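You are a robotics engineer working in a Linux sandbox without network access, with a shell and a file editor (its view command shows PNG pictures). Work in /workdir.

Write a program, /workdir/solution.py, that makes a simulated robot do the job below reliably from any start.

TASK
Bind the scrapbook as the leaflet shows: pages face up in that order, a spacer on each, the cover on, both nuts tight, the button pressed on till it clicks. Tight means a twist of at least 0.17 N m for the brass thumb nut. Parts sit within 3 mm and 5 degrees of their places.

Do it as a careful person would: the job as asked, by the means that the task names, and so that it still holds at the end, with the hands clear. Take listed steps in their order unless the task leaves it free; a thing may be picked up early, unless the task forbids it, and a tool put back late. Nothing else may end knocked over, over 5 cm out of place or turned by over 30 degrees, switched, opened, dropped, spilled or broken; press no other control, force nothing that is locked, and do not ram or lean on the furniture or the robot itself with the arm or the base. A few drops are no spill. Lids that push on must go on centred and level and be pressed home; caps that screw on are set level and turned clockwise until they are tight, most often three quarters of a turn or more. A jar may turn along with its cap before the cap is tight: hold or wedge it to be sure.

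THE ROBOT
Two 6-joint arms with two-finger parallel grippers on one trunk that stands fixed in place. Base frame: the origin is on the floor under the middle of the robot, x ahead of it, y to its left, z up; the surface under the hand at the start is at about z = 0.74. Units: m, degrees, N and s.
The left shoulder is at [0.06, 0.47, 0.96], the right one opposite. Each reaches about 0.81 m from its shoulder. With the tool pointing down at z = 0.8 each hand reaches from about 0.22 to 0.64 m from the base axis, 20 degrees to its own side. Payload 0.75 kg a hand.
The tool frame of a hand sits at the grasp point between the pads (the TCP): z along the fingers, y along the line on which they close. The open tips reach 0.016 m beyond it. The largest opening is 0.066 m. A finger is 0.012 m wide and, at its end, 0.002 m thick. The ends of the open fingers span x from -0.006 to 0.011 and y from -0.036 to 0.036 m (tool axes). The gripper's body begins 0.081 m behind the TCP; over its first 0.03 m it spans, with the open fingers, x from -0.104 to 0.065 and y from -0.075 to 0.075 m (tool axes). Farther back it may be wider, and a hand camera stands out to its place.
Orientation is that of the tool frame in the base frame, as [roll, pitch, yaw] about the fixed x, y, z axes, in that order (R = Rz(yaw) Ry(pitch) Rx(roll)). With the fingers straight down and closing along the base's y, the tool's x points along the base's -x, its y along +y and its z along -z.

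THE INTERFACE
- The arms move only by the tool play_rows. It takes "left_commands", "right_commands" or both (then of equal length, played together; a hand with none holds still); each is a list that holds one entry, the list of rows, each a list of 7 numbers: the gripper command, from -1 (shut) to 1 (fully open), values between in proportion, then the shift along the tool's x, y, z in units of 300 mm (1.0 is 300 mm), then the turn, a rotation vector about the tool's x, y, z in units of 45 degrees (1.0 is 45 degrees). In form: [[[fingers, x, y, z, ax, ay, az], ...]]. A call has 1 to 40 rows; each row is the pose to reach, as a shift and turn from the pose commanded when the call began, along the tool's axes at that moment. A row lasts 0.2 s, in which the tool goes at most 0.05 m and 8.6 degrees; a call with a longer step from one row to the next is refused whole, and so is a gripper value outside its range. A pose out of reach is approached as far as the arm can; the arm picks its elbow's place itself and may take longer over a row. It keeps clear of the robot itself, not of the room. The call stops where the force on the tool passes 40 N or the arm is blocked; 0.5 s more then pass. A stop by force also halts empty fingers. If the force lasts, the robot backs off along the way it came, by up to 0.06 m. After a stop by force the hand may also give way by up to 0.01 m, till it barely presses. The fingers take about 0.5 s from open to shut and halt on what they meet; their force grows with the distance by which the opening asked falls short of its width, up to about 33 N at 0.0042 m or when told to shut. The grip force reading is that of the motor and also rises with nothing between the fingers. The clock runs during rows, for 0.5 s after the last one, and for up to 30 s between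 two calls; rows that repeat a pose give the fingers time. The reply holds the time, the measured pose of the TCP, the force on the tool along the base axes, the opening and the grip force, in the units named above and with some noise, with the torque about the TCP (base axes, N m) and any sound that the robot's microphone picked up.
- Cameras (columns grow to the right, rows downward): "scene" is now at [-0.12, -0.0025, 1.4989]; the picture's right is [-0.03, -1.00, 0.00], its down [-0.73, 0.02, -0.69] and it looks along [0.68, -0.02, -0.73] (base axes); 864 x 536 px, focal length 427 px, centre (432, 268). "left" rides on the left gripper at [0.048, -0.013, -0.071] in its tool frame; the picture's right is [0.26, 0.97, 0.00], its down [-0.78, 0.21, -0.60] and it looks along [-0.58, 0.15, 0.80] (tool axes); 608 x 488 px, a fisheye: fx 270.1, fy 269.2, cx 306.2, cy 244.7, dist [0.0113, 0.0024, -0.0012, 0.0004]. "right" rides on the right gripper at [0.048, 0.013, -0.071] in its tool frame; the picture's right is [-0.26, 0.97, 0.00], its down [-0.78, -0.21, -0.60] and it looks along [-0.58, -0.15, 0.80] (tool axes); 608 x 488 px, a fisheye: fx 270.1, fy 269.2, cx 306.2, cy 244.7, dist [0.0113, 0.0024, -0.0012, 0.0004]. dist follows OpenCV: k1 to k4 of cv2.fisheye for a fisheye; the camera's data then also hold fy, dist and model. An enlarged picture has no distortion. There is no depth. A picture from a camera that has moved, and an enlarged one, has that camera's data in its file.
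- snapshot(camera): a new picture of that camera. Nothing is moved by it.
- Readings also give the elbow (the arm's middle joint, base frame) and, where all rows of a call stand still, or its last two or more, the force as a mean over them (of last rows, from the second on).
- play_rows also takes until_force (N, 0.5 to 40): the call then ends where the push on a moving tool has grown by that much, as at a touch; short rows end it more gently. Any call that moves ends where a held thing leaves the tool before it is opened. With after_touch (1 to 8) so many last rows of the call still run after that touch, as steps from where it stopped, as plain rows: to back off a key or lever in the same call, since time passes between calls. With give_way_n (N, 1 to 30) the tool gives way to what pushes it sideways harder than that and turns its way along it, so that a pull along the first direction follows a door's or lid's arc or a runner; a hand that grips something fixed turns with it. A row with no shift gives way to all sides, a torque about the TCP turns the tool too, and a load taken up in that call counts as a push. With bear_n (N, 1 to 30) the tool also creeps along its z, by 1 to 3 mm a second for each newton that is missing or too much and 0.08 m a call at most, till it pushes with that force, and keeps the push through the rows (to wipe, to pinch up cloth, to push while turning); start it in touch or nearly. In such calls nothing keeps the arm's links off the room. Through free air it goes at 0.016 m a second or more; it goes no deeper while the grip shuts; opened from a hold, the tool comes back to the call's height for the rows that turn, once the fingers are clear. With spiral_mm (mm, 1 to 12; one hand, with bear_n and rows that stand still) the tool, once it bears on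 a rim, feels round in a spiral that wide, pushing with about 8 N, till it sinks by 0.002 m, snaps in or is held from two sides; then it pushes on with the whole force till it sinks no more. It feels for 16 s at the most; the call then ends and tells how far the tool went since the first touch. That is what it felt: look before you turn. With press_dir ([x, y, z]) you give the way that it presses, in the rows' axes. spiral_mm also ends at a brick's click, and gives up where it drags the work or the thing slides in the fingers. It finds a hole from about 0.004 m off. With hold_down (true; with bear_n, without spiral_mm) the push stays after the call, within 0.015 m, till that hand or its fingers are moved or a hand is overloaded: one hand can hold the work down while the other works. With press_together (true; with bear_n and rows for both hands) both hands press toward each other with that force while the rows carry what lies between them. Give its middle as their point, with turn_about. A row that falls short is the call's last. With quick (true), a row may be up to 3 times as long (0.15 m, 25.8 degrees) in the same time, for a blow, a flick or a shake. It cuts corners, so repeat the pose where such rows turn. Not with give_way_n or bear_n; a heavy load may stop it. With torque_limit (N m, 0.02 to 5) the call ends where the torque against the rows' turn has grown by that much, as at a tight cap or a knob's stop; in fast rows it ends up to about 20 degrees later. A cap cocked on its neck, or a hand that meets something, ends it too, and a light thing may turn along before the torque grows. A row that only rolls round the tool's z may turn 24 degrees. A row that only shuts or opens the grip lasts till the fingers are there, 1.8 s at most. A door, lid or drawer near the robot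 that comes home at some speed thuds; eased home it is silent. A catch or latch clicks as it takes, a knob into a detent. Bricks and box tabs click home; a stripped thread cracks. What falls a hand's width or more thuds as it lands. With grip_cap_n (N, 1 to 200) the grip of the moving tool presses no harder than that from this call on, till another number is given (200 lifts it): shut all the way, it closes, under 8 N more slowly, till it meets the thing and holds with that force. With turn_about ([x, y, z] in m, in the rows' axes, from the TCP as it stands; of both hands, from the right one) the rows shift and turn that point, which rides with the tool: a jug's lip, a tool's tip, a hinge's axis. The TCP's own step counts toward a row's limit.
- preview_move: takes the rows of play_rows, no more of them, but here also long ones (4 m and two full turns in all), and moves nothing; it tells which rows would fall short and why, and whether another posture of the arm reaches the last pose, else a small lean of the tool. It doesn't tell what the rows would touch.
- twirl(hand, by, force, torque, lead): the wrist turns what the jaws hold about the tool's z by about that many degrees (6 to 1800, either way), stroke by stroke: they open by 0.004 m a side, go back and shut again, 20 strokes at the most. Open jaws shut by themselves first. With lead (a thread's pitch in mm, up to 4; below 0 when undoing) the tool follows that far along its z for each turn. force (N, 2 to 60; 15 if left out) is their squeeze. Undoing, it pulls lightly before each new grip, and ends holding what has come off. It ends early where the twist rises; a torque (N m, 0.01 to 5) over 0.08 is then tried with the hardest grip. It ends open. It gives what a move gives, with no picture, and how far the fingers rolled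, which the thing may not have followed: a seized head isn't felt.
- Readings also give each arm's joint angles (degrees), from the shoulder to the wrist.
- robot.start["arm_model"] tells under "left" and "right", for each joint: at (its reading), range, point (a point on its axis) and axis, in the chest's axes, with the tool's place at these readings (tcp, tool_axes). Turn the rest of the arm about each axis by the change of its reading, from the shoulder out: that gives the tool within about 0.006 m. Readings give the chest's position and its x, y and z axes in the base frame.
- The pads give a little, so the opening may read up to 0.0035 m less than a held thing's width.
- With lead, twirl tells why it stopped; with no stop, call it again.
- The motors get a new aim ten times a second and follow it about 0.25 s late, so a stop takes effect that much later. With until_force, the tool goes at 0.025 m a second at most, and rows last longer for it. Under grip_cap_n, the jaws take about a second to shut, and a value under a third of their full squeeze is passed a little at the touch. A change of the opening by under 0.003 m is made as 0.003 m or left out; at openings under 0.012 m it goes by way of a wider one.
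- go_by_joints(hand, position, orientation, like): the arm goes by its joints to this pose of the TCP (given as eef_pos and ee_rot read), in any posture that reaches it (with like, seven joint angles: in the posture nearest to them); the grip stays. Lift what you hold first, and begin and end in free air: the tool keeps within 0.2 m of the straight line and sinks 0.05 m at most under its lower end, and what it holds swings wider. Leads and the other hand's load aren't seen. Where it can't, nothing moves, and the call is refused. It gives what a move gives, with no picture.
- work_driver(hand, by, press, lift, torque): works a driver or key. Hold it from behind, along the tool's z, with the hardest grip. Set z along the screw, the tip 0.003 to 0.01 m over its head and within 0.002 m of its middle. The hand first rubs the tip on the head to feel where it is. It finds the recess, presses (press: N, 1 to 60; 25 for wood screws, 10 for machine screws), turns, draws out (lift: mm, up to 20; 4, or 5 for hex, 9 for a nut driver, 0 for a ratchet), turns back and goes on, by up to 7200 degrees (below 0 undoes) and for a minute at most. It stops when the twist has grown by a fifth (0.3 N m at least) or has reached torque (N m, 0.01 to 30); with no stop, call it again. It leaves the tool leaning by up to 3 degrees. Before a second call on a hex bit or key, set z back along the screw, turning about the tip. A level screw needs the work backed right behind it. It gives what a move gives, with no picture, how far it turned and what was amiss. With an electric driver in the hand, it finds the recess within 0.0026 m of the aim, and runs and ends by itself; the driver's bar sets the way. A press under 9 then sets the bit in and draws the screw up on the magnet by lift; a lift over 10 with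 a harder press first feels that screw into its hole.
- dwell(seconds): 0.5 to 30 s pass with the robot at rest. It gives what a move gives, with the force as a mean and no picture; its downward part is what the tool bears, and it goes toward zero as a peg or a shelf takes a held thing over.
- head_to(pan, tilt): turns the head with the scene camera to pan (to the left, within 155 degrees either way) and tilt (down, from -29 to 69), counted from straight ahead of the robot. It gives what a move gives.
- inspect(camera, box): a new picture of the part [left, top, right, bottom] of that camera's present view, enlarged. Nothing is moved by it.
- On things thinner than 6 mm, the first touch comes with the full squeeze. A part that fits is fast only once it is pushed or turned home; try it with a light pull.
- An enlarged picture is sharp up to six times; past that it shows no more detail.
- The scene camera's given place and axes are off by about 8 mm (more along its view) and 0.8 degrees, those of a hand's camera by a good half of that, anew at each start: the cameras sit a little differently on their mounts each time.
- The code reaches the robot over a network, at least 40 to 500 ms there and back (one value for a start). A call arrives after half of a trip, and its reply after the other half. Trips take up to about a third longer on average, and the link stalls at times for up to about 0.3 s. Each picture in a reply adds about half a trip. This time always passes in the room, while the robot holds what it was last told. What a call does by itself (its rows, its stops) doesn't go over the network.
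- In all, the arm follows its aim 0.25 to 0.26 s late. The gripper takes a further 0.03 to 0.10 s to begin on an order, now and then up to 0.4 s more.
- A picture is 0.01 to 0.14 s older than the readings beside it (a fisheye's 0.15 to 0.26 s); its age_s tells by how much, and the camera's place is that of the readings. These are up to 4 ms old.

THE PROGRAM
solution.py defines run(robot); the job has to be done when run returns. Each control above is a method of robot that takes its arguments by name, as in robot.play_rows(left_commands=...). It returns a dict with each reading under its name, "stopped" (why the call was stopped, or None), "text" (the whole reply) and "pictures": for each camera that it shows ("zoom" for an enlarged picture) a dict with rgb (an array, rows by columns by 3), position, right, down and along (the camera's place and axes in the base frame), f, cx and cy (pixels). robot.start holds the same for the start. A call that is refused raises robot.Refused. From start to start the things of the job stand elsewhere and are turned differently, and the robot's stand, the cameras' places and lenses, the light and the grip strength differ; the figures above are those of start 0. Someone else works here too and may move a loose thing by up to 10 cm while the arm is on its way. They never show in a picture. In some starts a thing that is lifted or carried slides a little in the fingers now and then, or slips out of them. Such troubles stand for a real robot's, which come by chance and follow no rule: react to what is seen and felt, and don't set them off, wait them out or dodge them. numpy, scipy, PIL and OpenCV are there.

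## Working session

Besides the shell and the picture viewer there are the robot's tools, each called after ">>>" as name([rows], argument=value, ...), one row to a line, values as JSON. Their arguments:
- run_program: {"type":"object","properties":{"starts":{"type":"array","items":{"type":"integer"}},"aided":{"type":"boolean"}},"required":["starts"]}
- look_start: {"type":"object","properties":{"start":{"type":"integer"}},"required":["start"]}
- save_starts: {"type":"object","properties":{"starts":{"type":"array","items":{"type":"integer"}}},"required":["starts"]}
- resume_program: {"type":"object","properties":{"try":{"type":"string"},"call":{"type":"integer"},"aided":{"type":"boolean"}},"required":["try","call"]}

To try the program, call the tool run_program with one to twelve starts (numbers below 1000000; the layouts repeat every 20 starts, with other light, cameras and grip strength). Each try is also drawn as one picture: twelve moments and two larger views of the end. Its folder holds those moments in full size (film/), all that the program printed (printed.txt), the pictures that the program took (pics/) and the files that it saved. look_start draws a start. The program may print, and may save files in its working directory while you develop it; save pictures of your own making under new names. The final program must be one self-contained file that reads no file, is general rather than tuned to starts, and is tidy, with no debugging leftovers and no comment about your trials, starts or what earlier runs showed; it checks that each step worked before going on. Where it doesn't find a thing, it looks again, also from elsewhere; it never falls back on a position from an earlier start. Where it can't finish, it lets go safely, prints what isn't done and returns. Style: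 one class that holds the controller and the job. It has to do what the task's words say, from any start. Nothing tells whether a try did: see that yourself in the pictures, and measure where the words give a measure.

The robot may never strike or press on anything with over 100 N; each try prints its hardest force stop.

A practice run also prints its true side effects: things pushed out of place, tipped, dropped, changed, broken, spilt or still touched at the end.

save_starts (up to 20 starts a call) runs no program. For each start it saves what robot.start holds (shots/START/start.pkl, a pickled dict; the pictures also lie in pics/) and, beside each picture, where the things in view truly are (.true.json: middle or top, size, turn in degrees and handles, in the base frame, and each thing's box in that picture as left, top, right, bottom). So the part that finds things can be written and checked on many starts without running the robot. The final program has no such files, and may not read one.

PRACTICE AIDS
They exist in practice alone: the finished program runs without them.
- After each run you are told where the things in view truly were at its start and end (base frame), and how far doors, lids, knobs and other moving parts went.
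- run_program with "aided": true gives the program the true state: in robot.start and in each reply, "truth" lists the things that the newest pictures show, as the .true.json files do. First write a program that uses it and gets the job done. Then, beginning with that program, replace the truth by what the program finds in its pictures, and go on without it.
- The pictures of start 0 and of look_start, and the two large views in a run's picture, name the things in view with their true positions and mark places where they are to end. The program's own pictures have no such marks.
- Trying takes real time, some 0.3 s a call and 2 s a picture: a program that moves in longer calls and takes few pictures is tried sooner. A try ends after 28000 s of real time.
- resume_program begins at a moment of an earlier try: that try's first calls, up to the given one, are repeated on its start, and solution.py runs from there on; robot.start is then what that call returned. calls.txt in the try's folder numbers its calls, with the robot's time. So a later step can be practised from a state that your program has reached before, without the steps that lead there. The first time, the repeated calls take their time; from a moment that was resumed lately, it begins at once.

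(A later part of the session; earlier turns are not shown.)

```bash
cd /workdir; cat src/17_leaflet.py src/20_calib.py src/25_plan.py src/30_control.py
```

```text
def order_in(rgb, focal):
    """The pages in the order of the leaflet's steps, or None where the picture does not show it.

    Each page is drawn once in full colour. Pink is too like the paled red to be sought: it has the step that is left.
    """
    shades = rgb / (rgb.max(axis=2, keepdims=True) + 8)
    spots = {}
    for name, ink in INKS.items():
        likeness = np.exp(-((shades - ink) ** 2).sum(axis=2) / 0.15 ** 2).astype(np.float32)
        blobs = cv2.GaussianBlur(likeness, (0, 0), 0.01 * focal) - cv2.GaussianBlur(likeness, (0, 0), 0.03 * focal)
        spots[name] = np.array(cv2.minMaxLoc(blobs)[3]) / focal

    def misfit(order):
        return np.linalg.norm(np.std([spots[name] - STEPS[order.index(name)] for name in spots], axis=0))
    best = min(permutations(PAGES), key=misfit)
    return best if misfit(best) < 0.028 else None


# ---------------------------------------------------------------- calibration of an arm and its camera

ERROR_SPREAD = np.r_[np.full(6, 2.0 * DEG), np.full(3, 0.012), np.full(3, 1.0 * DEG), np.full(3, 0.003),
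                     np.full(3, 0.6 * DEG)]
MARK_SPREAD = spread_of(0.7, 0.2, 0.1, 0.2)
UNMODELLED = spread_of(0.3, 0.3, 0.1, 0.1)


def root_of(matrix):
    values, vectors = np.linalg.eigh(matrix)
    return vectors * np.sqrt(np.maximum(values, 0))


def doubt(arm, q, at):
    """Twists by which a thing at that pose may seem off in the arm's picture, as far as the arm is calibrated."""
    camera = true_camera(arm, q)
    slopes = np.array([twist_of(inverse(at) @ camera @ inverse(true_camera(arm, q, arm.errors + 1e-5 * unit)) @ at)
                       for unit in np.eye(len(arm.errors))]).T / 1e-5
    return root_of(slopes @ arm.covariance @ slopes.T + np.diag(spread_of(1.5, 1.5, 0.3, 0.3) ** 2))


def plain(view):
    """The view without fine patterns and weak edges, for a wide search."""
    rgb = cv2.medianBlur(view.rgb.astype(np.uint8), 11).astype(np.float32)
    return Record(**{**vars(view), 'colour': 0.35 * cv2.GaussianBlur(rgb, (0, 0), 1.0) @ CONTRAST})


def sightings_in(view, arm, marks):
    """How the marks (kind and pose of things at rest) lie before the hand's camera."""
    middle = view.frame @ pose((0, 0, 0.15))
    model = np.vstack([placed(MODELS[kind][MODELS[kind][:, 11] > 0], inverse(middle) @ at) for kind, at in marks])
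    whole = fit(plain(view), model, middle, doubt(arm, arm.q, middle), tries=300)
    sightings = []
    for index, (kind, at) in enumerate(marks):
        found = fit(view, MODELS[kind], whole.at @ inverse(middle) @ at, spread_of(1.5, 1.5, 1, 1), tries=10)
        if kind != 'board' and found.share > 0.7 and found.count > 50:
            covariance = np.linalg.inv(found.information + np.eye(6)) + np.diag(UNMODELLED ** 2)
            sightings.append(Record(q=arm.q.copy(), mark=index, seen=inverse(view.frame) @ found.at,
                                    weight=root_of(np.linalg.inv(covariance)).T))
    return sightings


def calibrate(arm, marks):
    """Fits the arm's errors to its sightings; gives the typical miss that is left, in deviations."""
    used = sorted({sighting.mark for sighting in arm.sightings})
    count = len(ERROR_SPREAD)

    def misses(state):
        places = {index: marks[index][1] @ step(MARK_SPREAD * shift)
                  for index, shift in zip(used, state[count:].reshape(-1, 6))}
        cameras = {tuple(s.q): s.q for s in arm.sightings}
        cameras = {key: true_camera(arm, q, state[:count] * ERROR_SPREAD) for key, q in cameras.items()}
        rows = np.array([s.weight @ twist_of(inverse(cameras[tuple(s.q)] @ s.seen) @ places[s.mark])
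                         for s in arm.sightings])
        rows /= (1 + (rows ** 2).sum(axis=1, keepdims=True) / 30) ** 0.25
        return np.r_[rows.ravel(), state]

    result = least_squares(misses, np.r_[arm.errors / ERROR_SPREAD, np.zeros(6 * len(used))], method='lm', ftol=1e-4)
    arm.errors = result.x[:count] * ERROR_SPREAD
    arm.covariance = np.linalg.inv(result.jac.T @ result.jac)[:count, :count] * np.outer(ERROR_SPREAD, ERROR_SPREAD)
    return np.sqrt(np.mean(result.fun[:6 * len(arm.sightings)] ** 2))


# ---------------------------------------------------------------- grasps and free room

PAD, NUT_PAD = 0.004, 0.001
# What it costs to lay a part down and take it anew, beside the costs of grasps.
HOP = 5
WRIST = 0.20
EASY_REACH, FULL_REACH, ARM_LENGTH = 0.545, 0.585, 0.606
# Sheets are taken by their raised decoration: its middle, its width and the turn of its flats.
HANDLES = {'green': (0.012, 0, 0.054, 0), 'red': (0.012, 0.008, 0.042, 0), 'blue': (0.012, 0, 0.048, 0),
           'yellow': (0.012, -0.007, 0.034, 0), 'pink': (0.012, 0, 0.039, -22.5), 'cover': (0.010, 0.016, 0.052, 0)}
WIDTHS = {name: handle[2] for name, handle in HANDLES.items()} | {'spacer': SPACER[1], 'nut': NUT[0], 'button': BUTTON[0]}
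# The box round each kind of part: its size and the height of its middle in the part's frame.
BOXES = dict.fromkeys(SHEETS, ((*SHEET[:2], 0.018), -0.001)) | {
    'spacer': (SPACER, 0), 'nut': ((0.021, 0.021, NUT[1]), -NUT[1] / 2), 'button': ((0.023, 0.023, BUTTON[1]), -BUTTON[1] / 2)}
# The robot's own stand, the pegs on the board and the place of the frame that holds the back cover.
STAND = (pose((0.0, 0, 0.73)), (0.354, 1.4, 0.2))
PEGS = ((-0.085, 0.0), (-0.085, 0.06))
RISERS = (0.10, 0.09, 0.008)
# Where both hands reach the board best, and how far from a spot a part is no longer in the way.
PASSING, ROOM = (0.35, 0.0), 0.12
FRAME = flat((0.06, 0, SHEET[2]), -np.pi / 2)


def box_of(kind, at):
    size, middle = BOXES[kind]
    return at @ pose((0, 0, middle)), size


def corners_of(box):
    frame, size = box
    return carry(frame, np.array([(x, y, z) for z in (-0.5, 0.5) for x, y in oblong(1, 1)]) * size)


def clearance(points, boxes):
    """The least distance from the points to the boxes; below zero where one lies inside."""
    least = 1.0
    for frame, size in boxes:
        beyond = np.abs((points - frame[:3, 3]) @ frame[:3, :3]) - np.array(size) / 2
        least = min(least, (np.linalg.norm(np.maximum(beyond, 0), axis=1) + np.minimum(beyond.max(axis=1), 0)).min())
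    return least


def hand_points(opening):
    """Points on the fingers, the gripper's body and its camera, in the tool frame."""
    heights = np.array([0, 0.004, 0.008, 0.013, 0.02, 0.03, 0.04, 0.05, 0.065, 0.08])
    back, front, thick = (np.interp(heights, np.array(FINGER)[:, 0], column) for column in np.array(FINGER)[:, 1:].T)
    fingers = [np.c_[back + (front - back) * across, side * (opening / 2 + thick * out), TIP - heights]
               for across in (0, 0.5, 1) for out in (0, 0.5, 1) for side in (-1, 1)]
    body = grid(0.169, 0.15, -0.02, 6) - (0, 0, 0.081)
    camera = grid(0.0, 0.06, 0.064, 3) - (0, 0, 0.058)
    return np.vstack([*fingers, body, camera])


def shoulder(arm):
    return arm.base[:3, 3] + arm.errors[6:9]


def stretch(arm, tools):
    """The distance from the shoulder to the wrist, for one tool pose or an array of them."""
    return np.linalg.norm(tools[..., :3, 3] - WRIST * tools[..., :3, 2] - shoulder(arm), axis=-1)


def strain(arm, tools):
    """A cost that grows as the arm nears its full reach or the wrist the end of its roll.

    It is infinite beyond those, and where the hand would be in line with the forearm.
    """
    heading = np.arctan2(tools[..., 1, 3] - arm.base[1, 3], tools[..., 0, 3] - arm.base[0, 3])
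    roll = wrapped(np.arctan2(-tools[..., 0, 1], tools[..., 1, 1]) - heading)
    reach = stretch(arm, tools)
    out = np.minimum(reach / ARM_LENGTH, 1)
    forearm = np.stack([out * np.cos(heading), out * np.sin(heading), -np.sqrt(1 - out ** 2)], axis=-1)
    bent = (forearm * tools[..., :3, 2]).sum(axis=-1) < np.cos(22 * DEG)
    cost = 100 * np.maximum(0, reach - EASY_REACH) + 0.25 * roll ** 2
    return np.where(bent & (reach > 0.22) & (reach < FULL_REACH) & (np.abs(roll) < 140 * DEG), cost, np.inf)


def upright(at):
    """A spacer's frame with the upper face on top."""
    return at if at[2, 2] >= 0 else at @ pose(turn=(np.pi, 0, 0))


def levelled(at):
    """The pose without the slight tilts, from flat or from on edge, that are only errors of the fit."""
    roll, pitch, yaw = Rotation.from_matrix(at[:3, :3]).as_euler('xyz')
    roll = np.sign(roll) * np.pi / 2 if abs(roll) > 70 * DEG else roll * (abs(roll) > 5 * DEG)
    angles = roll, pitch * (abs(pitch) > 3 * DEG), yaw
    return pose(at[:3, 3], Rotation.from_euler('xyz', angles).as_matrix())


def turned(seat):
    """The ways in which a round part may sit there."""
    return [seat @ flat((0, 0, 0), yaw * DEG) for yaw in range(0, 360, 15)]


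def grasps(kind, final):
    """Tool poses in the part's frame, each with a cost. The final ones are those that suit setting it in the book."""
    if kind == 'nut' and final:
        return [(hand_down((0, 0, 0.003 - NUT[1] + TIP), yaw * DEG) @ pose((-NUT_PAD, 0, 0)), 0) for yaw in range(0, 360, 15)]
    if kind in ROUND:
        spots = [(0, 0, 0.002 - BOXES[kind][0][2], yaw, 0) for yaw in range(0, 360, 15)]
    elif kind == 'spacer':
        spots = [(x * MM, 0, 0.0015 - SPACER[2] / 2, yaw, abs(x) / 12) for x in range(-24, 25, 8) for yaw in (0, 180)]
    else:
        x, y, _, turn = HANDLES[kind]
        spots = [(x, y, 0.0015, yaw + turn, 0) for yaw in ((90,) if final else (90, 270))]
    leans = (0,) if kind == 'button' and final else (0, 12, 20, 27, 35)
    return [(hand_down((x, y, z + 0.005 * np.sin(lean * DEG)), yaw * DEG, lean * DEG) @ pose((-PAD, 0, -TIP)), cost + lean / 20)
            for x, y, z, yaw, cost in spots for lean in leans]


def best_grasp(arm, kind, at, boxes, seats=()):
    """The cheapest way for the arm to take the part and, if there are seats, to set it in one. None costs infinitely."""
    best = Record(cost=np.inf, arm=arm, seats=seats)
    for opening in (WIDTHS[kind] + 0.014, WIDTHS[kind] + 0.008):
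        points = hand_points(min(opening, OPEN))
        for grasp, cost in grasps(kind, len(seats) > 0):
            tool = at @ grasp
            cost += strain(arm, tool) + 60 * (WIDTHS[kind] + 0.014 - opening)
            cost += min((2 * strain(arm, seat @ grasp) for seat in seats), default=0)
            if cost < best.cost:
                room = clearance(carry(tool, points), boxes)
                cost += 1000 * max(0, 0.004 - room) if room > -0.002 else np.inf
                if cost < best.cost:
                    best = Record(cost=cost, grip=grasp, opening=opening, arm=arm, seats=seats)
    return best


# ---------------------------------------------------------------- the controller and the job

# Openings: the widest, one that is clear of a nut, and one under which the hand is empty.
OPEN, LOOSE, EMPTY = 0.066, 0.034, 0.004
TRAVEL = 0.905
PARK = (0.30, 0.47, 1.05)
# Where the hands look at the board from to calibrate: x, y (to the hand's own side), z, yaw and lean.
LOOKOUTS = [(0.38, 0.27, 0.97, 0, 0), (0.42, 0.34, 0.89, 0, 0), (0.46, 0.28, 0.88, 0, 25), (0.43, 0.22, 0.88, 80, 0),
            (0.40, 0.22, 0.88, -10, -10), (0.43, 0.22, 0.88, -100, 0), (0.42, 0.12, 0.89, 0, 0),
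            (0.42, 0.06, 0.89, -35, 22), (0.33, 0.05, 0.89, 20, 0)]
# Where the left hand looks at the book from: x and y in the book's frame, and lean.
BOOK_LOOKOUTS = [(0.0, -0.015, 12), (-0.03, 0.0, 12), (-0.06, -0.02, 20), (-0.06, 0.0, 12), (-0.09, -0.01, 0)]
# Half a stroke of the wrist on a nut, the twist aimed at and the least that counts as tight.
ROLL, FIRM, TIGHT = 165 * DEG, 0.27, 0.21
# Jaws that slip on the knurl get their full hold once in so many steps.
FACET = 9
SEARCH = np.array([(0, 0), (0, 0), (0, 1.5), (0, -1.5), (1.5, 0), (-1.5, 0)]) * MM


class Scrapbook:
    def __init__(self, robot):
        self.robot = robot
        self.arms = {hand: new_arm(robot.start, hand) for hand in HANDS}
        self.left, self.right = self.arms['left'], self.arms['right']
        self.heard = ''
        self.note(robot.start)
        for arm in self.arms.values():
            arm.aim = arm.read
        self.scene = self.board = self.book = self.home = None
        self.parts, self.risers, self.order, self.faults = {}, [], (), []
        self.stack = 0.001
        self.wanted = dict.fromkeys(SHEETS, 1) | {'spacer': len(PAGES), 'nut': 2, 'button': 1}

    def trace(self, *details):
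        pass

    # ------------------------------------------------------------ moving

    def note(self, reply):
        self.reply = reply
        self.heard += str(reply.get('heard', ''))
        for hand, arm in self.arms.items():
            arm.read = read_pose(reply, hand)
            arm.q = solve(arm, arm.read, np.radians(reply[hand + '_joint angles'])[JOINTS])
            arm.gap = reply[hand + '_finger_gap']
            arm.force = np.array(reply.get(hand + '_mean force', reply[hand + '_wrist_force']))

    def play(self, *paths, hold=3, **options):
        """Plays (arm, legs) paths together; a leg is an aim and the longest step to it. False if it was stopped."""
        tracks = []
        for arm, legs in paths:
            track = [arm.aim]
            for aim, pace in legs:
                change = twist_of(inverse(track[-1]) @ aim)
                swing = (20 if np.abs(change[:5]).max() < 1e-9 else 8) * DEG
                count = int(np.ceil(max(np.linalg.norm(change[:3]) / pace, np.linalg.norm(change[3:]) / swing) - 1e-6))
                track += [between(track[-1], aim, (k + 1) / count) for k in range(count)]
            tracks.append(track[1:] or track)
        length = max(map(len, tracks)) + hold
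        tracks = [track + track[-1:] * (length - len(track)) for track in tracks]
        for first in range(0, length, 40):
            rows = {arm.hand + '_commands': [[[2 * arm.opening / OPEN - 1, *map(float, twist_of(inverse(arm.aim) @ aim) / ROW)]
                                              for aim in track[first:first + 40]]]
                    for (arm, _), track in zip(paths, tracks)}
            self.note(self.robot.play_rows(**rows, **options))
            for (arm, _), track in zip(paths, tracks):
                arm.aim = track[first:first + 40][-1]
            behind = np.array([twist_of(inverse(arm.read) @ arm.aim) for arm, _ in paths])
            if self.reply['stopped'] or (np.linalg.norm(behind.reshape(-1, 2, 3), axis=2) > (0.08, 15 * DEG)).any():
                self.trace('behind', self.reply['text'][-250:].replace('\n', ' '))
                for arm, _ in paths:
                    arm.aim = arm.read
                return False
        return True

    @staticmethod
    def aim_at(arm, q):
        """The command with which the arm, coming from above, rests at about these readings."""
        return chain(arm, q + arm.lag)[0]

    def aim_for(self, arm, goal):
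        return self.aim_at(arm, posture_for(arm, goal))

    @staticmethod
    def tool(arm):
        return true_tool(arm, arm.q)

    def way_to(self, arm, goal):
        """Legs that rise clear of everything on the board, cross over and come down to the goal."""
        q = posture_for(arm, goal)
        aim = self.aim_at(arm, q)
        start = shifted(arm.aim, z=max(0, TRAVEL - self.tool(arm)[2, 3]))
        end = shifted(aim, z=max(0, TRAVEL - goal[2, 3]))
        legs = [(start, 0.02), (end, 0.04), (aim, 0.03)]
        if abs(q[5] - arm.q[5]) > 90 * DEG:
            legs.insert(1, (pose((start + end)[:3, 3] / 2, chain(arm, (q + arm.q) / 2)[0][:3, :3]), 0.04))
        return legs

    def travel(self, arm, goal, hold=3):
        if not any(self.play((arm, self.way_to(arm, goal)), hold=hold) for _ in range(3)):
            raise Unfinished(f'the {arm.hand} hand is held up on its way')

    def park(self, *arms):
        paths = [(arm, self.way_to(arm, hand_down(np.multiply(PARK, (1, arm.side, 1))))) for arm in arms
                 if np.linalg.norm(arm.read[:3, 3] - np.multiply(PARK, (1, arm.side, 1))) > 0.06]
        if paths:
            self.play(*paths)

    def miss(self, arm, goal, point):
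        """By how much the point (tool frame) and the tool's axes are off the goal, in the base frame."""
        tool = self.tool(arm)
        return carry(goal, point) - carry(tool, point), twist_of(pose(turn=goal[:3, :3] @ tool[:3, :3].T))[3:]

    def settle(self, arm, goal, point=(0, 0, 0), within=0.0008, rounds=7):
        """Brings the tool to a goal in free air. The joints stick, so it comes in the same way anew after each correction."""
        aim = self.aim_for(arm, goal)
        outward = np.r_[goal[:2, 3] - arm.base[:2, 3], 0]
        outward /= np.linalg.norm(outward)
        start = 0.004 * outward + 0.007 * arm.side * np.cross((0, 0, 1), outward) + (0, 0, 0.035)
        for attempt in range(rounds):
            self.play((arm, [(shifted(aim, *start), 0.03), (shifted(aim, z=0.015), 0.012), (aim, 0.006)]), hold=2)
            shift, turn = self.miss(arm, goal, point)
            square = np.linalg.norm(turn) < (0.6 + 0.1 * attempt) * DEG
            if square and np.linalg.norm(shift[:2]) < within and abs(shift[2]) < 0.003:
                break
            pivot = carry(aim, point)
            turn = np.zeros(3) if square else turn
            aim = pose(pivot + shift * (1 if attempt < 2 else 0.6), turn) @ pose(-pivot) @ aim
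        arm.lag = solve(arm, arm.aim, arm.q) - arm.q
        return np.linalg.norm(shift[:2])

    def lower(self, arm, goal, point=(0, 0, 0), stride=0.015, play=0.0):
        """Goes down to a goal right under the tool, steering sideways. Gives the height that it could not go."""
        stalled = 0
        for _ in range(14):
            shift = self.miss(arm, goal, point)[0]
            if shift[2] > -0.0005 or stalled > 0.008:
                break
            down = max(shift[2] * (0.8 if shift[2] < -0.004 else 1), -stride)
            steer = np.clip(0.5 * (shift[:2] - np.clip(shift[:2], -play, play)), -0.0015, 0.0015)
            if not self.play((arm, [(shifted(arm.aim, *steer, down), 0.004)]), hold=1):
                break
            stalled = max(0, stalled - down - (self.miss(arm, goal, point)[0][2] - shift[2]))
        return -self.miss(arm, goal, point)[0][2]

    def set_grip(self, arm, opening, **options):
        arm.opening = min(opening, OPEN)
        self.play((arm, []), hold=3, **options)

    # ------------------------------------------------------------ looking

    def hand_view(self, arm):
        picture = self.robot.snapshot(camera=arm.hand)['pictures'][arm.hand]
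        view = new_view(picture, true_camera(arm, arm.q))
        hide_fingers(view, self.tool(arm), arm.gap)
        return view

    def scene_view(self):
        """The work area, pieced together from enlarged pictures of the head's camera."""
        corners = project(self.scene, np.array([(x, y, BOARD_TOP) for x in (0.21, 0.68) for y in (-0.62, 0.68)]))
        height, width = self.scene.clear.shape
        tile = np.array([width // 3, height // 3])
        low, high = np.maximum(corners.min(axis=0), 0), np.minimum(corners.max(axis=0), (width, height))
        counts = np.ceil((high - low) / tile - 0.1).astype(int).clip(1, 3)
        low = np.clip((low + high - counts * tile) // 2, 0, (width, height) - counts * tile).astype(int)
        tiles = [[self.robot.inspect(camera='scene', box=[*map(int, corner), *map(int, corner + tile)])['pictures']['zoom']
                  for corner in (low + tile * (column, row) for column in range(counts[0]))] for row in range(counts[1])]
        rgb = np.vstack([np.hstack([picture['rgb'] for picture in row]) for row in tiles])
        return new_view(tiles[0][0], self.scene.frame, rgb)

    def aim_head(self):
        self.note(self.robot.head_to(pan=0, tilt=48))
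        picture = self.robot.snapshot(camera='scene')['pictures']['scene']
        self.scene = new_view(picture, camera_pose(picture))

    def survey(self):
        """Finds the board and the parts. The first time, the level board also sets the head's camera right."""
        self.park(self.left, self.right)
        view = self.scene_view()
        board = find_board(view)
        if board is None:
            raise Unfinished('the project board is not to be seen')
        if self.board is None:
            eye = view.frame[:3, 3]
            righting = pose(eye, flat((0, 0, 0), yaw_of(board))[:3, :3] @ board[:3, :3].T) @ pose(-eye)
            righting = shifted(righting, z=BOARD_TOP - (righting @ board)[2, 3])
            view.frame = self.scene.frame = righting @ view.frame
            board = righting @ board
        self.board = flat((*moved_to_height(view, board[:3, 3], BOARD_TOP)[:2], BOARD_TOP), yaw_of(board))
        self.book = self.board @ FRAME if self.book is None else self.book
        self.parts = self.parts_in(view)
        self.trace('survey', view)
        return view

    def parts_in(self, view):
        """The loose parts in a view. While some are missing, it is searched again as if the light had another cast."""
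        bound = self.stack + NUT[1]
        hide(view, corners_of((self.book @ pose((0, 0, bound / 2)), (*SHEET[:2], bound))))
        parts = {kind: [] for kind in self.wanted}
        for cast in CASTS:
            if any(len(parts[kind]) < count for kind, count in self.wanted.items()):
                found = find_parts(balanced(view, self.board, cast), self.board)
                parts = {kind: max(poses, found[kind][:self.wanted[kind]], key=len) for kind, poses in parts.items()}
        return {kind: [levelled(upright(at)) for at in poses] for kind, poses in parts.items()}

    def seek(self, kind):
        """Looks for a part that is not listed: with the head's camera anew, then with the hands' all along the board."""
        self.survey()
        for arm, y in [(arm, y) for arm in self.arms.values() for y in (0.42, 0.26, 0.10)]:
            if self.parts[kind]:
                break
            self.come_over(arm, hand_down((0.42, y * arm.side, 0.88)))
            self.play((arm, []))
            view = self.hand_view(arm)
            self.parts[kind] = self.parts_in(view)[kind]
            self.trace('survey', view)
        if not self.parts[kind]:
            raise Unfinished(f'the {NAMES[kind]} is not to be seen')

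    def read_leaflet(self, view):
        """The order of the pages, from an enlarged picture of the leaflet that stands behind the board."""
        gain, size = wood_gain(view, self.board), np.array(self.scene.clear.shape[::-1])
        for y, z in ((0, 0.13), (0, 0.18), (-0.18, 0.13), (0.18, 0.13), (-0.36, 0.13), (0.36, 0.13)):
            middle = project(self.scene, carry(self.board, [(0.33, y, z)]))[0]
            corner = np.clip(middle - size / 6, 0, size - size // 3).astype(int)
            picture = self.robot.inspect(camera='scene', box=[*map(int, corner), *map(int, corner + size // 3)])['pictures']['zoom']
            leaflet = new_view(picture, self.scene.frame)
            hide(leaflet, corners_of((self.board, (*BOARD[:2], 0.05))))
            orders = [order_in(leaflet.rgb * leaflet.clear[..., None] * gain * cast, picture['f']) for cast in CASTS]
            self.trace('leaflet', [order and ''.join(page[0] for page in order) for order in orders])
            if any(orders):
                return max(filter(None, orders), key=orders.count)
        raise Unfinished('the leaflet is not to be read')

    def calibrate_arms(self):
        """Learns where each tool and its camera truly are, from pictures of the things that the survey found."""
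        marks = [('board', self.board)] + [(kind, flat(at[:3, 3] * (1, 1, 0) + (0, 0, height), yaw_of(at)))
                                           for kind, height in RESTING.items() for at in self.parts[kind]
                                           if tilt_of(at) < 3 * DEG and abs(at[2, 3] - height) < 0.004]
        for arm in self.arms.values():
            for x, y, z, yaw, lean in LOOKOUTS:
                self.travel(arm, hand_down((x, y * arm.side, z), yaw * arm.side * DEG, lean * DEG))
                arm.sightings += sightings_in(self.hand_view(arm), arm, marks)
                if arm.sightings:
                    arm.residue = calibrate(arm, marks)
            self.park(arm)
```

```bash
cd /workdir; cat src/40_job.py
```

```text
    # ------------------------------------------------------------ taking and laying down

    def boxes(self, but=None):
        """What a hand or a part must keep clear of. The board and the table are set a little lower than they are."""
        book = self.book
        boxes = [STAND, (pose((0.5, 0, TABLE_TOP - 0.053)), (1, 2, 0.1)), (self.board @ pose((0, 0, -0.0085)), BOARD),
                 (book, (0.162, 0.122, 0.001)), (book @ pose((0, 0, self.stack / 2)), (*SHEET[:2], self.stack + 0.016)),
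                 (book @ pose((SPINE, 0, POST_TOP / 2)), (0.006, 2 * HOLE_OFFSET + 0.006, POST_TOP))]
        boxes += [(self.board @ pose((*peg, 0.004)), (0.005, 0.005, 0.008)) for peg in PEGS]
        return boxes + [box_of(kind, at) for kind, poses in self.parts.items() for at in poses if at is not but]

    def sight(self, view, kind, at):
        """The pose of a part that should lie about there, or None."""
        near = {'spacer': spread_of(2.5, 2, 1.5, 2)} | dict.fromkeys(ROUND, spread_of(3, 0.7, 0.7, 0))
        found = fit(view, MODELS[kind], at, near.get(kind, spread_of(2.5, 1.5, 1, 2)))
        if found.share < 0.75 or tilt_of(at) > 6 * DEG:
            guesses = [at @ pose(turn=(roll * DEG, 0, 0)) for roll in ((0, -12, 12) if kind == 'spacer' else (0,))]
            other = best_fit(view, MODELS[kind], guesses, spread_of(4, 5, 7, 3 * (kind not in ROUND)), 100)
            found = other if other.share > max(0.7, found.share + 0.06) else found
        self.trace('sight', view, kind, at, found)
        return found.at if found.share > 0.6 and found.count > 30 else None

    def come_over(self, arm, goal):
        """Brings the open hand to a little above the goal, with the other hand out of the way."""
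        self.park(self.right if arm is self.left else self.left)
        arm.opening = OPEN
        self.travel(arm, shifted(goal, z=0.065), hold=0)

    def reach_for(self, grasp, kind, at):
        """Brings the open fingers down round the part, checking its place on the way. Gives its pose, or None."""
        arm = grasp.arm
        self.come_over(arm, at @ grasp.grip)
        for _ in range(4):
            planned = at @ grasp.grip
            off = self.settle(arm, shifted(planned, z=0.028), within=0.001 if kind == 'nut' else 0.0015)
            self.play((arm, []), hold=0)
            at = self.sight(self.hand_view(arm), kind, at)
            if at is None:
                return None
            at = levelled(at)
            change = twist_of(inverse(planned) @ at @ grasp.grip)
            if off < 0.003 and np.linalg.norm(change[:2]) < 0.002 and np.linalg.norm(change[3:]) < 2.5 * DEG:
                self.set_grip(arm, grasp.opening)
                short = self.lower(arm, at @ grasp.grip)
                self.trace('lowered', arm, at @ grasp.grip)
                if short < 0.003:
                    return at
                self.let_go(arm, grasp.opening)
                break
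        return None

    def take(self, grasp, kind, listed):
        """Picks the part up. False where it is not there or did not come along."""
        arm, at = grasp.arm, self.reach_for(grasp, kind, listed)
        if at is None:
            return False
        held = inverse(self.tool(arm)) @ at
        self.set_grip(arm, 0)
        if -0.006 < arm.gap - WIDTHS[kind] < 0.004:
            self.play((arm, [(shifted(arm.aim, z=0.03), 0.01)]), hold=0)
            if arm.gap > EMPTY:
                self.parts[kind] = [other for other in self.parts[kind] if other is not listed]
                arm.load = Record(kind=kind, held=shifted(held, y=-(held @ grasp.grip)[1, 3]), source=at)
                return True
        self.trace('missed', kind, arm.gap * 1e3)
        self.let_go(arm, grasp.opening)
        return False

    def let_go(self, arm, opening):
        arm.load = None
        self.set_grip(arm, opening)
        self.play((arm, [(shifted(arm.aim, z=0.03), 0.01), (shifted(arm.aim, z=0.06), 0.02)]), hold=0)

    def check_load(self, arm):
        """Looks how the part sits in the hand now. False if it has slipped out."""
        if arm.gap < EMPTY:
            self.trace('LOST', arm.load.kind, self.tool(arm)[:3, 3] * 1e3)
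            arm.load = None
            return False
        view, tool, load = self.hand_view(arm), self.tool(arm), arm.load
        free = (1, 1, 1, 0.4, 0.4, 0) if load.kind in ROUND else 1
        near, far = (fit(view, MODELS[load.kind], tool @ load.held, spread * free, 80)
                     for spread in (spread_of(1.5, 0.8, 0.7, 1.2), spread_of(4, 4, 6, 6)))
        found = far if far.share > near.share + 0.08 else near
        self.trace('held' if found is near else 'SLID', view, load.kind, tool @ load.held, found)
        if found.share > 0.65 and found.count > 25:
            load.held = inverse(tool) @ found.at
        return True

    @staticmethod
    def carrying(arm, at):
        """The tool pose that puts the held part there, and the point in the tool frame that has to be exact."""
        return at @ inverse(arm.load.held), carry(arm.load.held, HOLES[arm.load.kind])

    def free_place(self, grasp, kind, listed, anywhere, shun=None):
        """Where the part can be laid with that grasp so that the left hand gets it best, or None.

        A place that the left hand does not reach counts only if it may go anywhere. A sheet may go on free risers.
        """
        (size, middle), held = BOXES[kind], inverse(grasp.grip)
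        height = SHEET[2] if kind in SHEETS else size[2] / 2 - middle
        level = [flat((x, y, height), yaw * DEG) for x in np.arange(-0.12, 0.121, 0.01)
                 for y in np.arange(-0.39, 0.391, 0.01) for yaw in range(0, 360, 30)]
        raised = [flat(riser[:3, 3], yaw * DEG) for riser in self.risers for yaw in range(0, 360, 30) if kind in SHEETS]
        places = self.board @ np.array(level + raised)
        if shun is not None:
            places = places[np.linalg.norm(places[:, :2, 3] - shun, axis=1) > ROOM]
        cost = strain(grasp.arm, places @ grasp.grip)
        places, cost = places[cost < np.inf], cost[cost < np.inf]
        taking = np.min([strain(self.left, places @ grip) + price + HOP * (not final)
                         for final in (True, False) for grip, price in grasps(kind, final)], axis=0)
        cost += 3 * stretch(self.left, places) + np.minimum(taking, 2 if anywhere else np.inf)
        margin = {'spacer': (0.012, 0.03), 'nut': (0.03, 0.03), 'button': (0.03, 0.03)}.get(kind, (0.012, 0.012))
        outline, hand = grid(*np.add(size[:2], margin), count=21), carry(inverse(held), hand_points(WIDTHS[kind] + 0.01))
        boxes = self.boxes(but=listed)
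        risers = [(self.board @ riser @ pose((0, 0, -0.007)), RISERS) for riser in self.risers]
        for at in places[np.argsort(cost)[:np.isfinite(cost).sum()]]:
            below = carry(at, outline) * (1, 1, 0) + (0, 0, BOARD_TOP + 0.003)
            on_risers = at[2, 3] > BOARD_TOP + height + 0.003
            if (over(self.board, BOARD, corners_of(box_of(kind, at)), 0.012).all()
                    and clearance(below, boxes[3:] + risers * (not on_risers)) > 0 and clearance(carry(at, hand), boxes) > 0.002):
                return at
        return None

    def lay_down(self, arm, at):
        """Lays the held part at that place. False if it was lost on the way."""
        kind = arm.load.kind
        self.travel(arm, self.carrying(arm, shifted(at, z=0.065))[0])
        if not self.check_load(arm):
            return False
        self.settle(arm, *self.carrying(arm, shifted(at, z=0.028)), within=0.002)
        self.lower(arm, *self.carrying(arm, shifted(at, z=0.001)))
        self.trace('laid', arm, *self.carrying(arm, shifted(at, z=0.001)))
        kept = arm.gap > EMPTY
        self.let_go(arm, WIDTHS[kind] + 0.01)
        self.parts[kind].append(at)
        return kept

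    def choose(self, kind, poses, seats=()):
        """The best grasp on one of these parts, counting the hops that it leaves to do, and that part's pose."""
        setting = min((price + 2 * strain(self.left, seat @ grip) for grip, price in grasps(kind, True) for seat in seats), default=0)
        ways = [(self.left, seats, -setting)] * bool(seats) + [(self.left, (), HOP), (self.right, (), 2 * HOP)]
        choices = [(best_grasp(arm, kind, at, self.boxes(but=at), targets), at, hops) for at in poses for arm, targets, hops in ways]
        self.trace('choose', kind, np.array([choice[0].cost for choice in choices]))
        return min(choices, key=lambda choice: choice[0].cost + choice[2] - 20 * choice[1][1, 3])[:2]

    def topple(self, at):
        """Takes a spacer that stands on edge by its top, tilts it towards the board's middle and lets it fall flat."""
        way = at[:3, 2] * (1, 1, 0) * np.sign(at[:3, 2] @ (self.board - at)[:3, 3])
        above = flat(at[:3, 3] + (0, 0, 0.004), np.arctan2(at[1, 0], at[0, 0]))
        grasp = min((best_grasp(arm, 'spacer', above, self.boxes(but=at)) for arm in self.arms.values()), key=lambda grasp: grasp.cost)
        if grasp.cost == np.inf:
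            return
        grasp.grip = inverse(at) @ above @ grasp.grip
        arm, at = grasp.arm, self.reach_for(grasp, 'spacer', at)
        if at is not None:
            self.set_grip(arm, 0)
            foot = at[:3, 3] - (0, 0, SPACER[1] / 2)
            tilted = pose(foot + (0, 0, 0.004), np.cross((0, 0, 1), way) * 35 * DEG) @ pose(-foot) @ self.tool(arm)
            self.play((arm, [(shifted(arm.aim, z=0.025), 0.01), (self.aim_for(arm, shifted(tilted, z=0.025)), 0.01)]))
            self.lower(arm, tilted)
            self.trace('tilted', arm, tilted)
            self.let_go(arm, 0.022)

    def improve(self, kind, at, anywhere=False):
        """Lays a part that lies too far or awkwardly somewhere better. False where the parts must be sought anew.

        Where there is no grasp on it or no room for it, the small part that is most in the way goes first.
        """
        if kind == 'spacer' and tilt_of(at) > 60 * DEG:
            self.topple(at)
            return False
        spot = PASSING if self.choose(kind, [at])[0].cost < np.inf else at[:2, 3]
        others = [(np.linalg.norm(other[:2, 3] - spot), name, other) for name, other in self.small_parts() if other is not at]
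        moves = [(kind, at, anywhere, None)] + [(name, other, True, spot) for distance, name, other
                                                in sorted(others, key=lambda other: other[0]) if distance < ROOM]
        for kind, at, anywhere, shun in moves:
            grasp = self.choose(kind, [at])[0]
            place = self.free_place(grasp, kind, at, anywhere, shun) if grasp.cost < np.inf else None
            if place is not None:
                self.trace('hop', kind, grasp.arm.hand, at[:3, 3] * 1e3, place[:3, 3] * 1e3)
                return self.take(grasp, kind, at) and self.lay_down(grasp.arm, place)
        return False

    def small_parts(self):
        return [(kind, at) for kind in ('spacer', *ROUND) for at in self.parts[kind]]

    def fetch(self, kind, seats):
        """Gets a part into the left hand, fit for one of the seats. Gives that seat."""
        for _ in range(12):
            if not self.parts[kind]:
                self.seek(kind)
            grasp, at = self.choose(kind, self.parts[kind], seats)
            if grasp.seats and grasp.cost < np.inf:
                if self.take(grasp, kind, at):
                    return min(seats, key=lambda seat: strain(self.left, seat @ grasp.grip))
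            elif self.improve(kind, at):
                continue
            self.survey()
        raise Unfinished(f'the {NAMES[kind]} could not be picked up')

    # ------------------------------------------------------------ the board

    def touch_end(self, arm):
        """Brings the shut fingers, their flat backs upright, down beside the board's end. Gives their pose in touch."""
        boxes, gap = self.boxes()[3:], 0.008
        tools = [self.board @ hand_down((x, arm.side * (BOARD[1] / 2 + gap), 0.005 - BOARD[2]), -arm.side * np.pi / 2, 10 * DEG)
                 @ pose((0, 0, -TIP)) for x in sorted(np.arange(-0.1, 0.11, 0.005), key=abs)]
        tool = max(tools, key=lambda tool: min(0.015, clearance(carry(tool, hand_points(0)), boxes)))
        arm.opening = 0
        self.travel(arm, shifted(tool, z=0.07), hold=0)
        for away in (0, 0.005, 0.010):
            self.settle(arm, shifted(tool, y=arm.side * away, z=0.035), within=0.002)
            if self.lower(arm, shifted(tool, y=arm.side * away)) < 0.003:
                return shifted(tool, y=-arm.side * gap)
            self.play((arm, [(shifted(arm.aim, z=0.05), 0.02)]), hold=0)
        raise Unfinished('the fingers do not get down beside the board')

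    def leave_end(self, arm):
        slack = self.aim_at(arm, arm.q)
        away = shifted(slack, y=arm.side * 0.012)
        self.play((arm, [(slack, 0.01), (away, 0.006), (shifted(away, z=0.08), 0.02)]), hold=0)

    def loaded_aim(self, arm, goal, stride):
        """The aim for a stride towards the goal under the present load, which keeps the joints off their aims."""
        shift, turn = self.miss(arm, goal, (0, 0, TIP))
        tip = carry(self.tool(arm), (0, 0, TIP))
        ahead = pose(tip + np.clip(shift * (0.7, 1, 0.4), -stride, stride), 0.5 * turn) @ pose(-tip) @ self.tool(arm)
        return chain(arm, readings_for(arm, ahead, arm.q) + solve(arm, arm.aim, arm.q) - arm.q)[0]

    def push_board(self, distance):
        """Pushes the board along y with the hand at the end that it moves away from."""
        arm = self.right if distance > 0 else self.left
        goal = shifted(self.touch_end(arm), y=distance)
        for _ in range(int(abs(distance) / 0.02) + 8):
            if self.miss(arm, goal, (0, 0, TIP))[0][1] * np.sign(distance) < 0.004:
                break
            self.play((arm, [(self.loaded_aim(arm, goal, 0.025), 0.005)]), hold=0)
            self.trace('push', arm, goal, (0, 0, TIP))
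        self.leave_end(arm)

    def draw_board(self, distance):
        """Moves the board along x, pinched by its ends between the two hands. Pushing forward, they tend to sink."""
        arms = self.left, self.right
        goals = [shifted(self.touch_end(arm), x=distance) for arm in arms]
        for stride in range(int(abs(distance) / 0.015) + 8):
            misses = [self.miss(arm, goal, (0, 0, TIP))[0] for arm, goal in zip(arms, goals)]
            if max(miss[0] * np.sign(distance) for miss in misses) < 0.005:
                break
            paths = []
            for arm, miss in zip(arms, misses):
                pinch = -arm.side * 0.03 - (arm.aim[1, 3] - self.aim_at(arm, arm.q)[1, 3])
                pinched = shifted(arm.aim, y=pinch)
                rise = np.clip(miss[2] - 0.001, -0.003, 0.003) + 0.005 * (stride == 0 and distance > 0)
                paths.append((arm, [(pinched, 0.005), (shifted(pinched, x=np.clip(miss[0], -0.018, 0.018), z=rise), 0.003)]))
            self.play(*paths, hold=0)
            for arm, goal in zip(arms, goals):
                self.trace('draw', arm, goal, (0, 0, TIP))
        self.play(*[(arm, [(self.aim_at(arm, arm.q), 0.006)]) for arm in arms], hold=0)
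        for arm in arms:
            self.leave_end(arm)

    def slide_board(self, axis, place):
        """Slides the board, with all that lies on it, along x or y till its middle is about there."""
        for _ in range(3):
            distance = place - self.board[axis, 3]
            if abs(distance) < (0.015, 0.025)[axis]:
                break
            (self.draw_board, self.push_board)[axis](distance)
            self.book = None
            self.survey()

    def gather(self):
        """Lays what lies beside the board or on its very edge further in, so that it comes along with the board."""
        for _ in range(10):
            astray = [(self.choose(kind, [at])[0].cost if tilt_of(at) < 25 * DEG else np.inf, kind, at)
                      for kind, at in self.small_parts() if not over(self.board, np.subtract(BOARD, (0.024, 0.05, 0)), at[:3, 3])]
            if not astray:
                break
            cost, kind, at = min(astray, key=lambda part: part[0])
            if cost == np.inf and 0 < -BOARD[0] / 2 - (inverse(self.board) @ at)[0, 3] < 0.025:
                self.slide_board(0, self.board[0, 3] + 0.03)
            elif not self.improve(kind, at, anywhere=True):
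                self.survey()

    # ------------------------------------------------------------ the stack

    def locate_book(self):
        """Measures the back cover and its posts closely, with the left hand's camera from several sides."""
        arm, found, spine = self.left, [], self.book @ pose((SPINE, 0, 0))
        model = np.vstack([posts_model(0.002), prism(oblong(*SHEET[:2]), 0, 0, 0.006, foot=False)])
        arm.opening = OPEN
        for x, y, lean in BOOK_LOOKOUTS:
            self.travel(arm, self.book @ hand_down((x, y, POST_TOP + 0.045), np.pi / 2, lean * DEG))
            view = self.hand_view(arm)
            seen = fit(view, model, self.book, spread_of(2, 1, 0.3, 1), 100)
            self.trace('posts', view, model, self.book, seen)
            if seen.share > 0.7:
                found.append(twist_of(inverse(spine) @ seen.at @ pose((SPINE, 0, 0))))
        if len(found) < 2:
            raise Unfinished('the back cover with its posts is not to be seen')
        self.book = spine @ step(np.median(found, axis=0) * (1, 1, 1, 0, 0, 1)) @ pose((-SPINE, 0, 0))

    def hover(self, at):
        """Settles the part in the left hand at that pose, however it sits in the fingers. False if it is lost."""
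        arm = self.left
        self.travel(arm, self.carrying(arm, shifted(at, z=0.035))[0])
        for attempt in range(4):
            before = self.carrying(arm, at)[1]
            if not self.check_load(arm):
                return False
            if attempt and np.linalg.norm((self.carrying(arm, at)[1] - before)[:2]) < 0.0007:
                break
            self.settle(arm, *self.carrying(arm, at), within=0.0006)
            self.trace('settled', arm, *self.carrying(arm, at))
            self.play((arm, []), hold=0)
        return True

    def slip_over(self, tips, depth):
        """Lowers the held part by that depth over the pins, whose tips it meets at the given pose. False if it won't go."""
        arm = self.left
        for x, y in SEARCH:
            aimed = shifted(tips, x, y)
            if not self.hover(shifted(aimed, z=0.010)):
                break
            self.lower(arm, *self.carrying(arm, shifted(aimed, z=0.002)))
            goal, holes = self.carrying(arm, shifted(aimed, z=-depth))
            self.trace('at tips', arm, goal, holes)
            short = self.lower(arm, goal, holes, stride=0.005, play=0.0005)
            self.trace('threaded', arm, goal, holes)
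            if not self.check_load(arm):
                break
            if short < 0.003 and abs((self.tool(arm)[:3, :3] @ (self.carrying(arm, aimed)[1] - holes))[2]) < 0.003:
                return True
            self.play((arm, [(shifted(arm.aim, z=0.03), 0.005)]), hold=0)
        return False

    def in_place(self, kind, at):
        """Whether the left hand's camera shows the part at that pose on the book."""
        arm = self.left
        arm.opening = OPEN
        for x, lean in ((0.0, 0), (-0.03, 15)):
            self.travel(arm, hand_down((at[0, 3] + x, at[1, 3], TRAVEL), 0, lean * DEG))
            view = self.hand_view(arm)
            found = self.sight(view, kind, at)
            if (found is not None and (kind not in SHEETS or has_colour(balanced(view, self.board, 1), kind, found))
                    and np.linalg.norm(carry(found, HOLES[kind]) - carry(at, HOLES[kind])) < 0.004
                    and np.linalg.norm(twist_of(inverse(at) @ found)[3:]) < 5 * DEG):
                return True
        return False

    def bring(self, kind, seats, pins, depth):
        """Gets a part that deep onto pins that stand that high over its seats. Gives the seat that it is over.

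        The hand still holds it then, unless it has slipped out and fallen into place.
        """
        arm = self.left
        for _ in range(6):
            seat = self.fetch(kind, seats)
            if self.slip_over(shifted(seat, z=pins), depth):
                return seat
            if arm.load:
                self.lay_down(arm, arm.load.source)
            self.survey()
            if len(self.parts[kind]) < self.wanted[kind] and self.in_place(kind, shifted(seat, z=(pins - depth) * (kind in ROUND))):
                return seat
        raise Unfinished(f'the {NAMES[kind]} does not go on')

    def stack_up(self, kind):
        """Threads the next sheet or spacer onto the posts and leaves it on the stack."""
        arm, top = self.left, self.book @ pose((0, 0, self.stack))
        seats = [top @ flat((SPINE, 0, SPACER[2] / 2), yaw) for yaw in (-np.pi / 2, np.pi / 2)] if kind == 'spacer' else [top @ pose((0, 0, SHEET[2]))]
        for _ in range(3):
            seat = self.bring(kind, seats, POST_TOP - self.stack, 0.009)
            if arm.load:
                self.lower(arm, *self.carrying(arm, shifted(seat, z=0.001)), play=0.001)
                self.trace('seated', arm, *self.carrying(arm, shifted(seat, z=0.001)))
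                self.let_go(arm, WIDTHS[kind] + 0.012)
            if self.in_place(kind, seat):
                break
            self.survey()
            if len(self.parts[kind]) < self.wanted[kind]:
                break
        else:
            raise Unfinished(f'the {NAMES[kind]} does not stay on the posts')
        self.stack += SPACER[2] if kind == 'spacer' else SHEET[2]
        self.wanted[kind] -= 1
```

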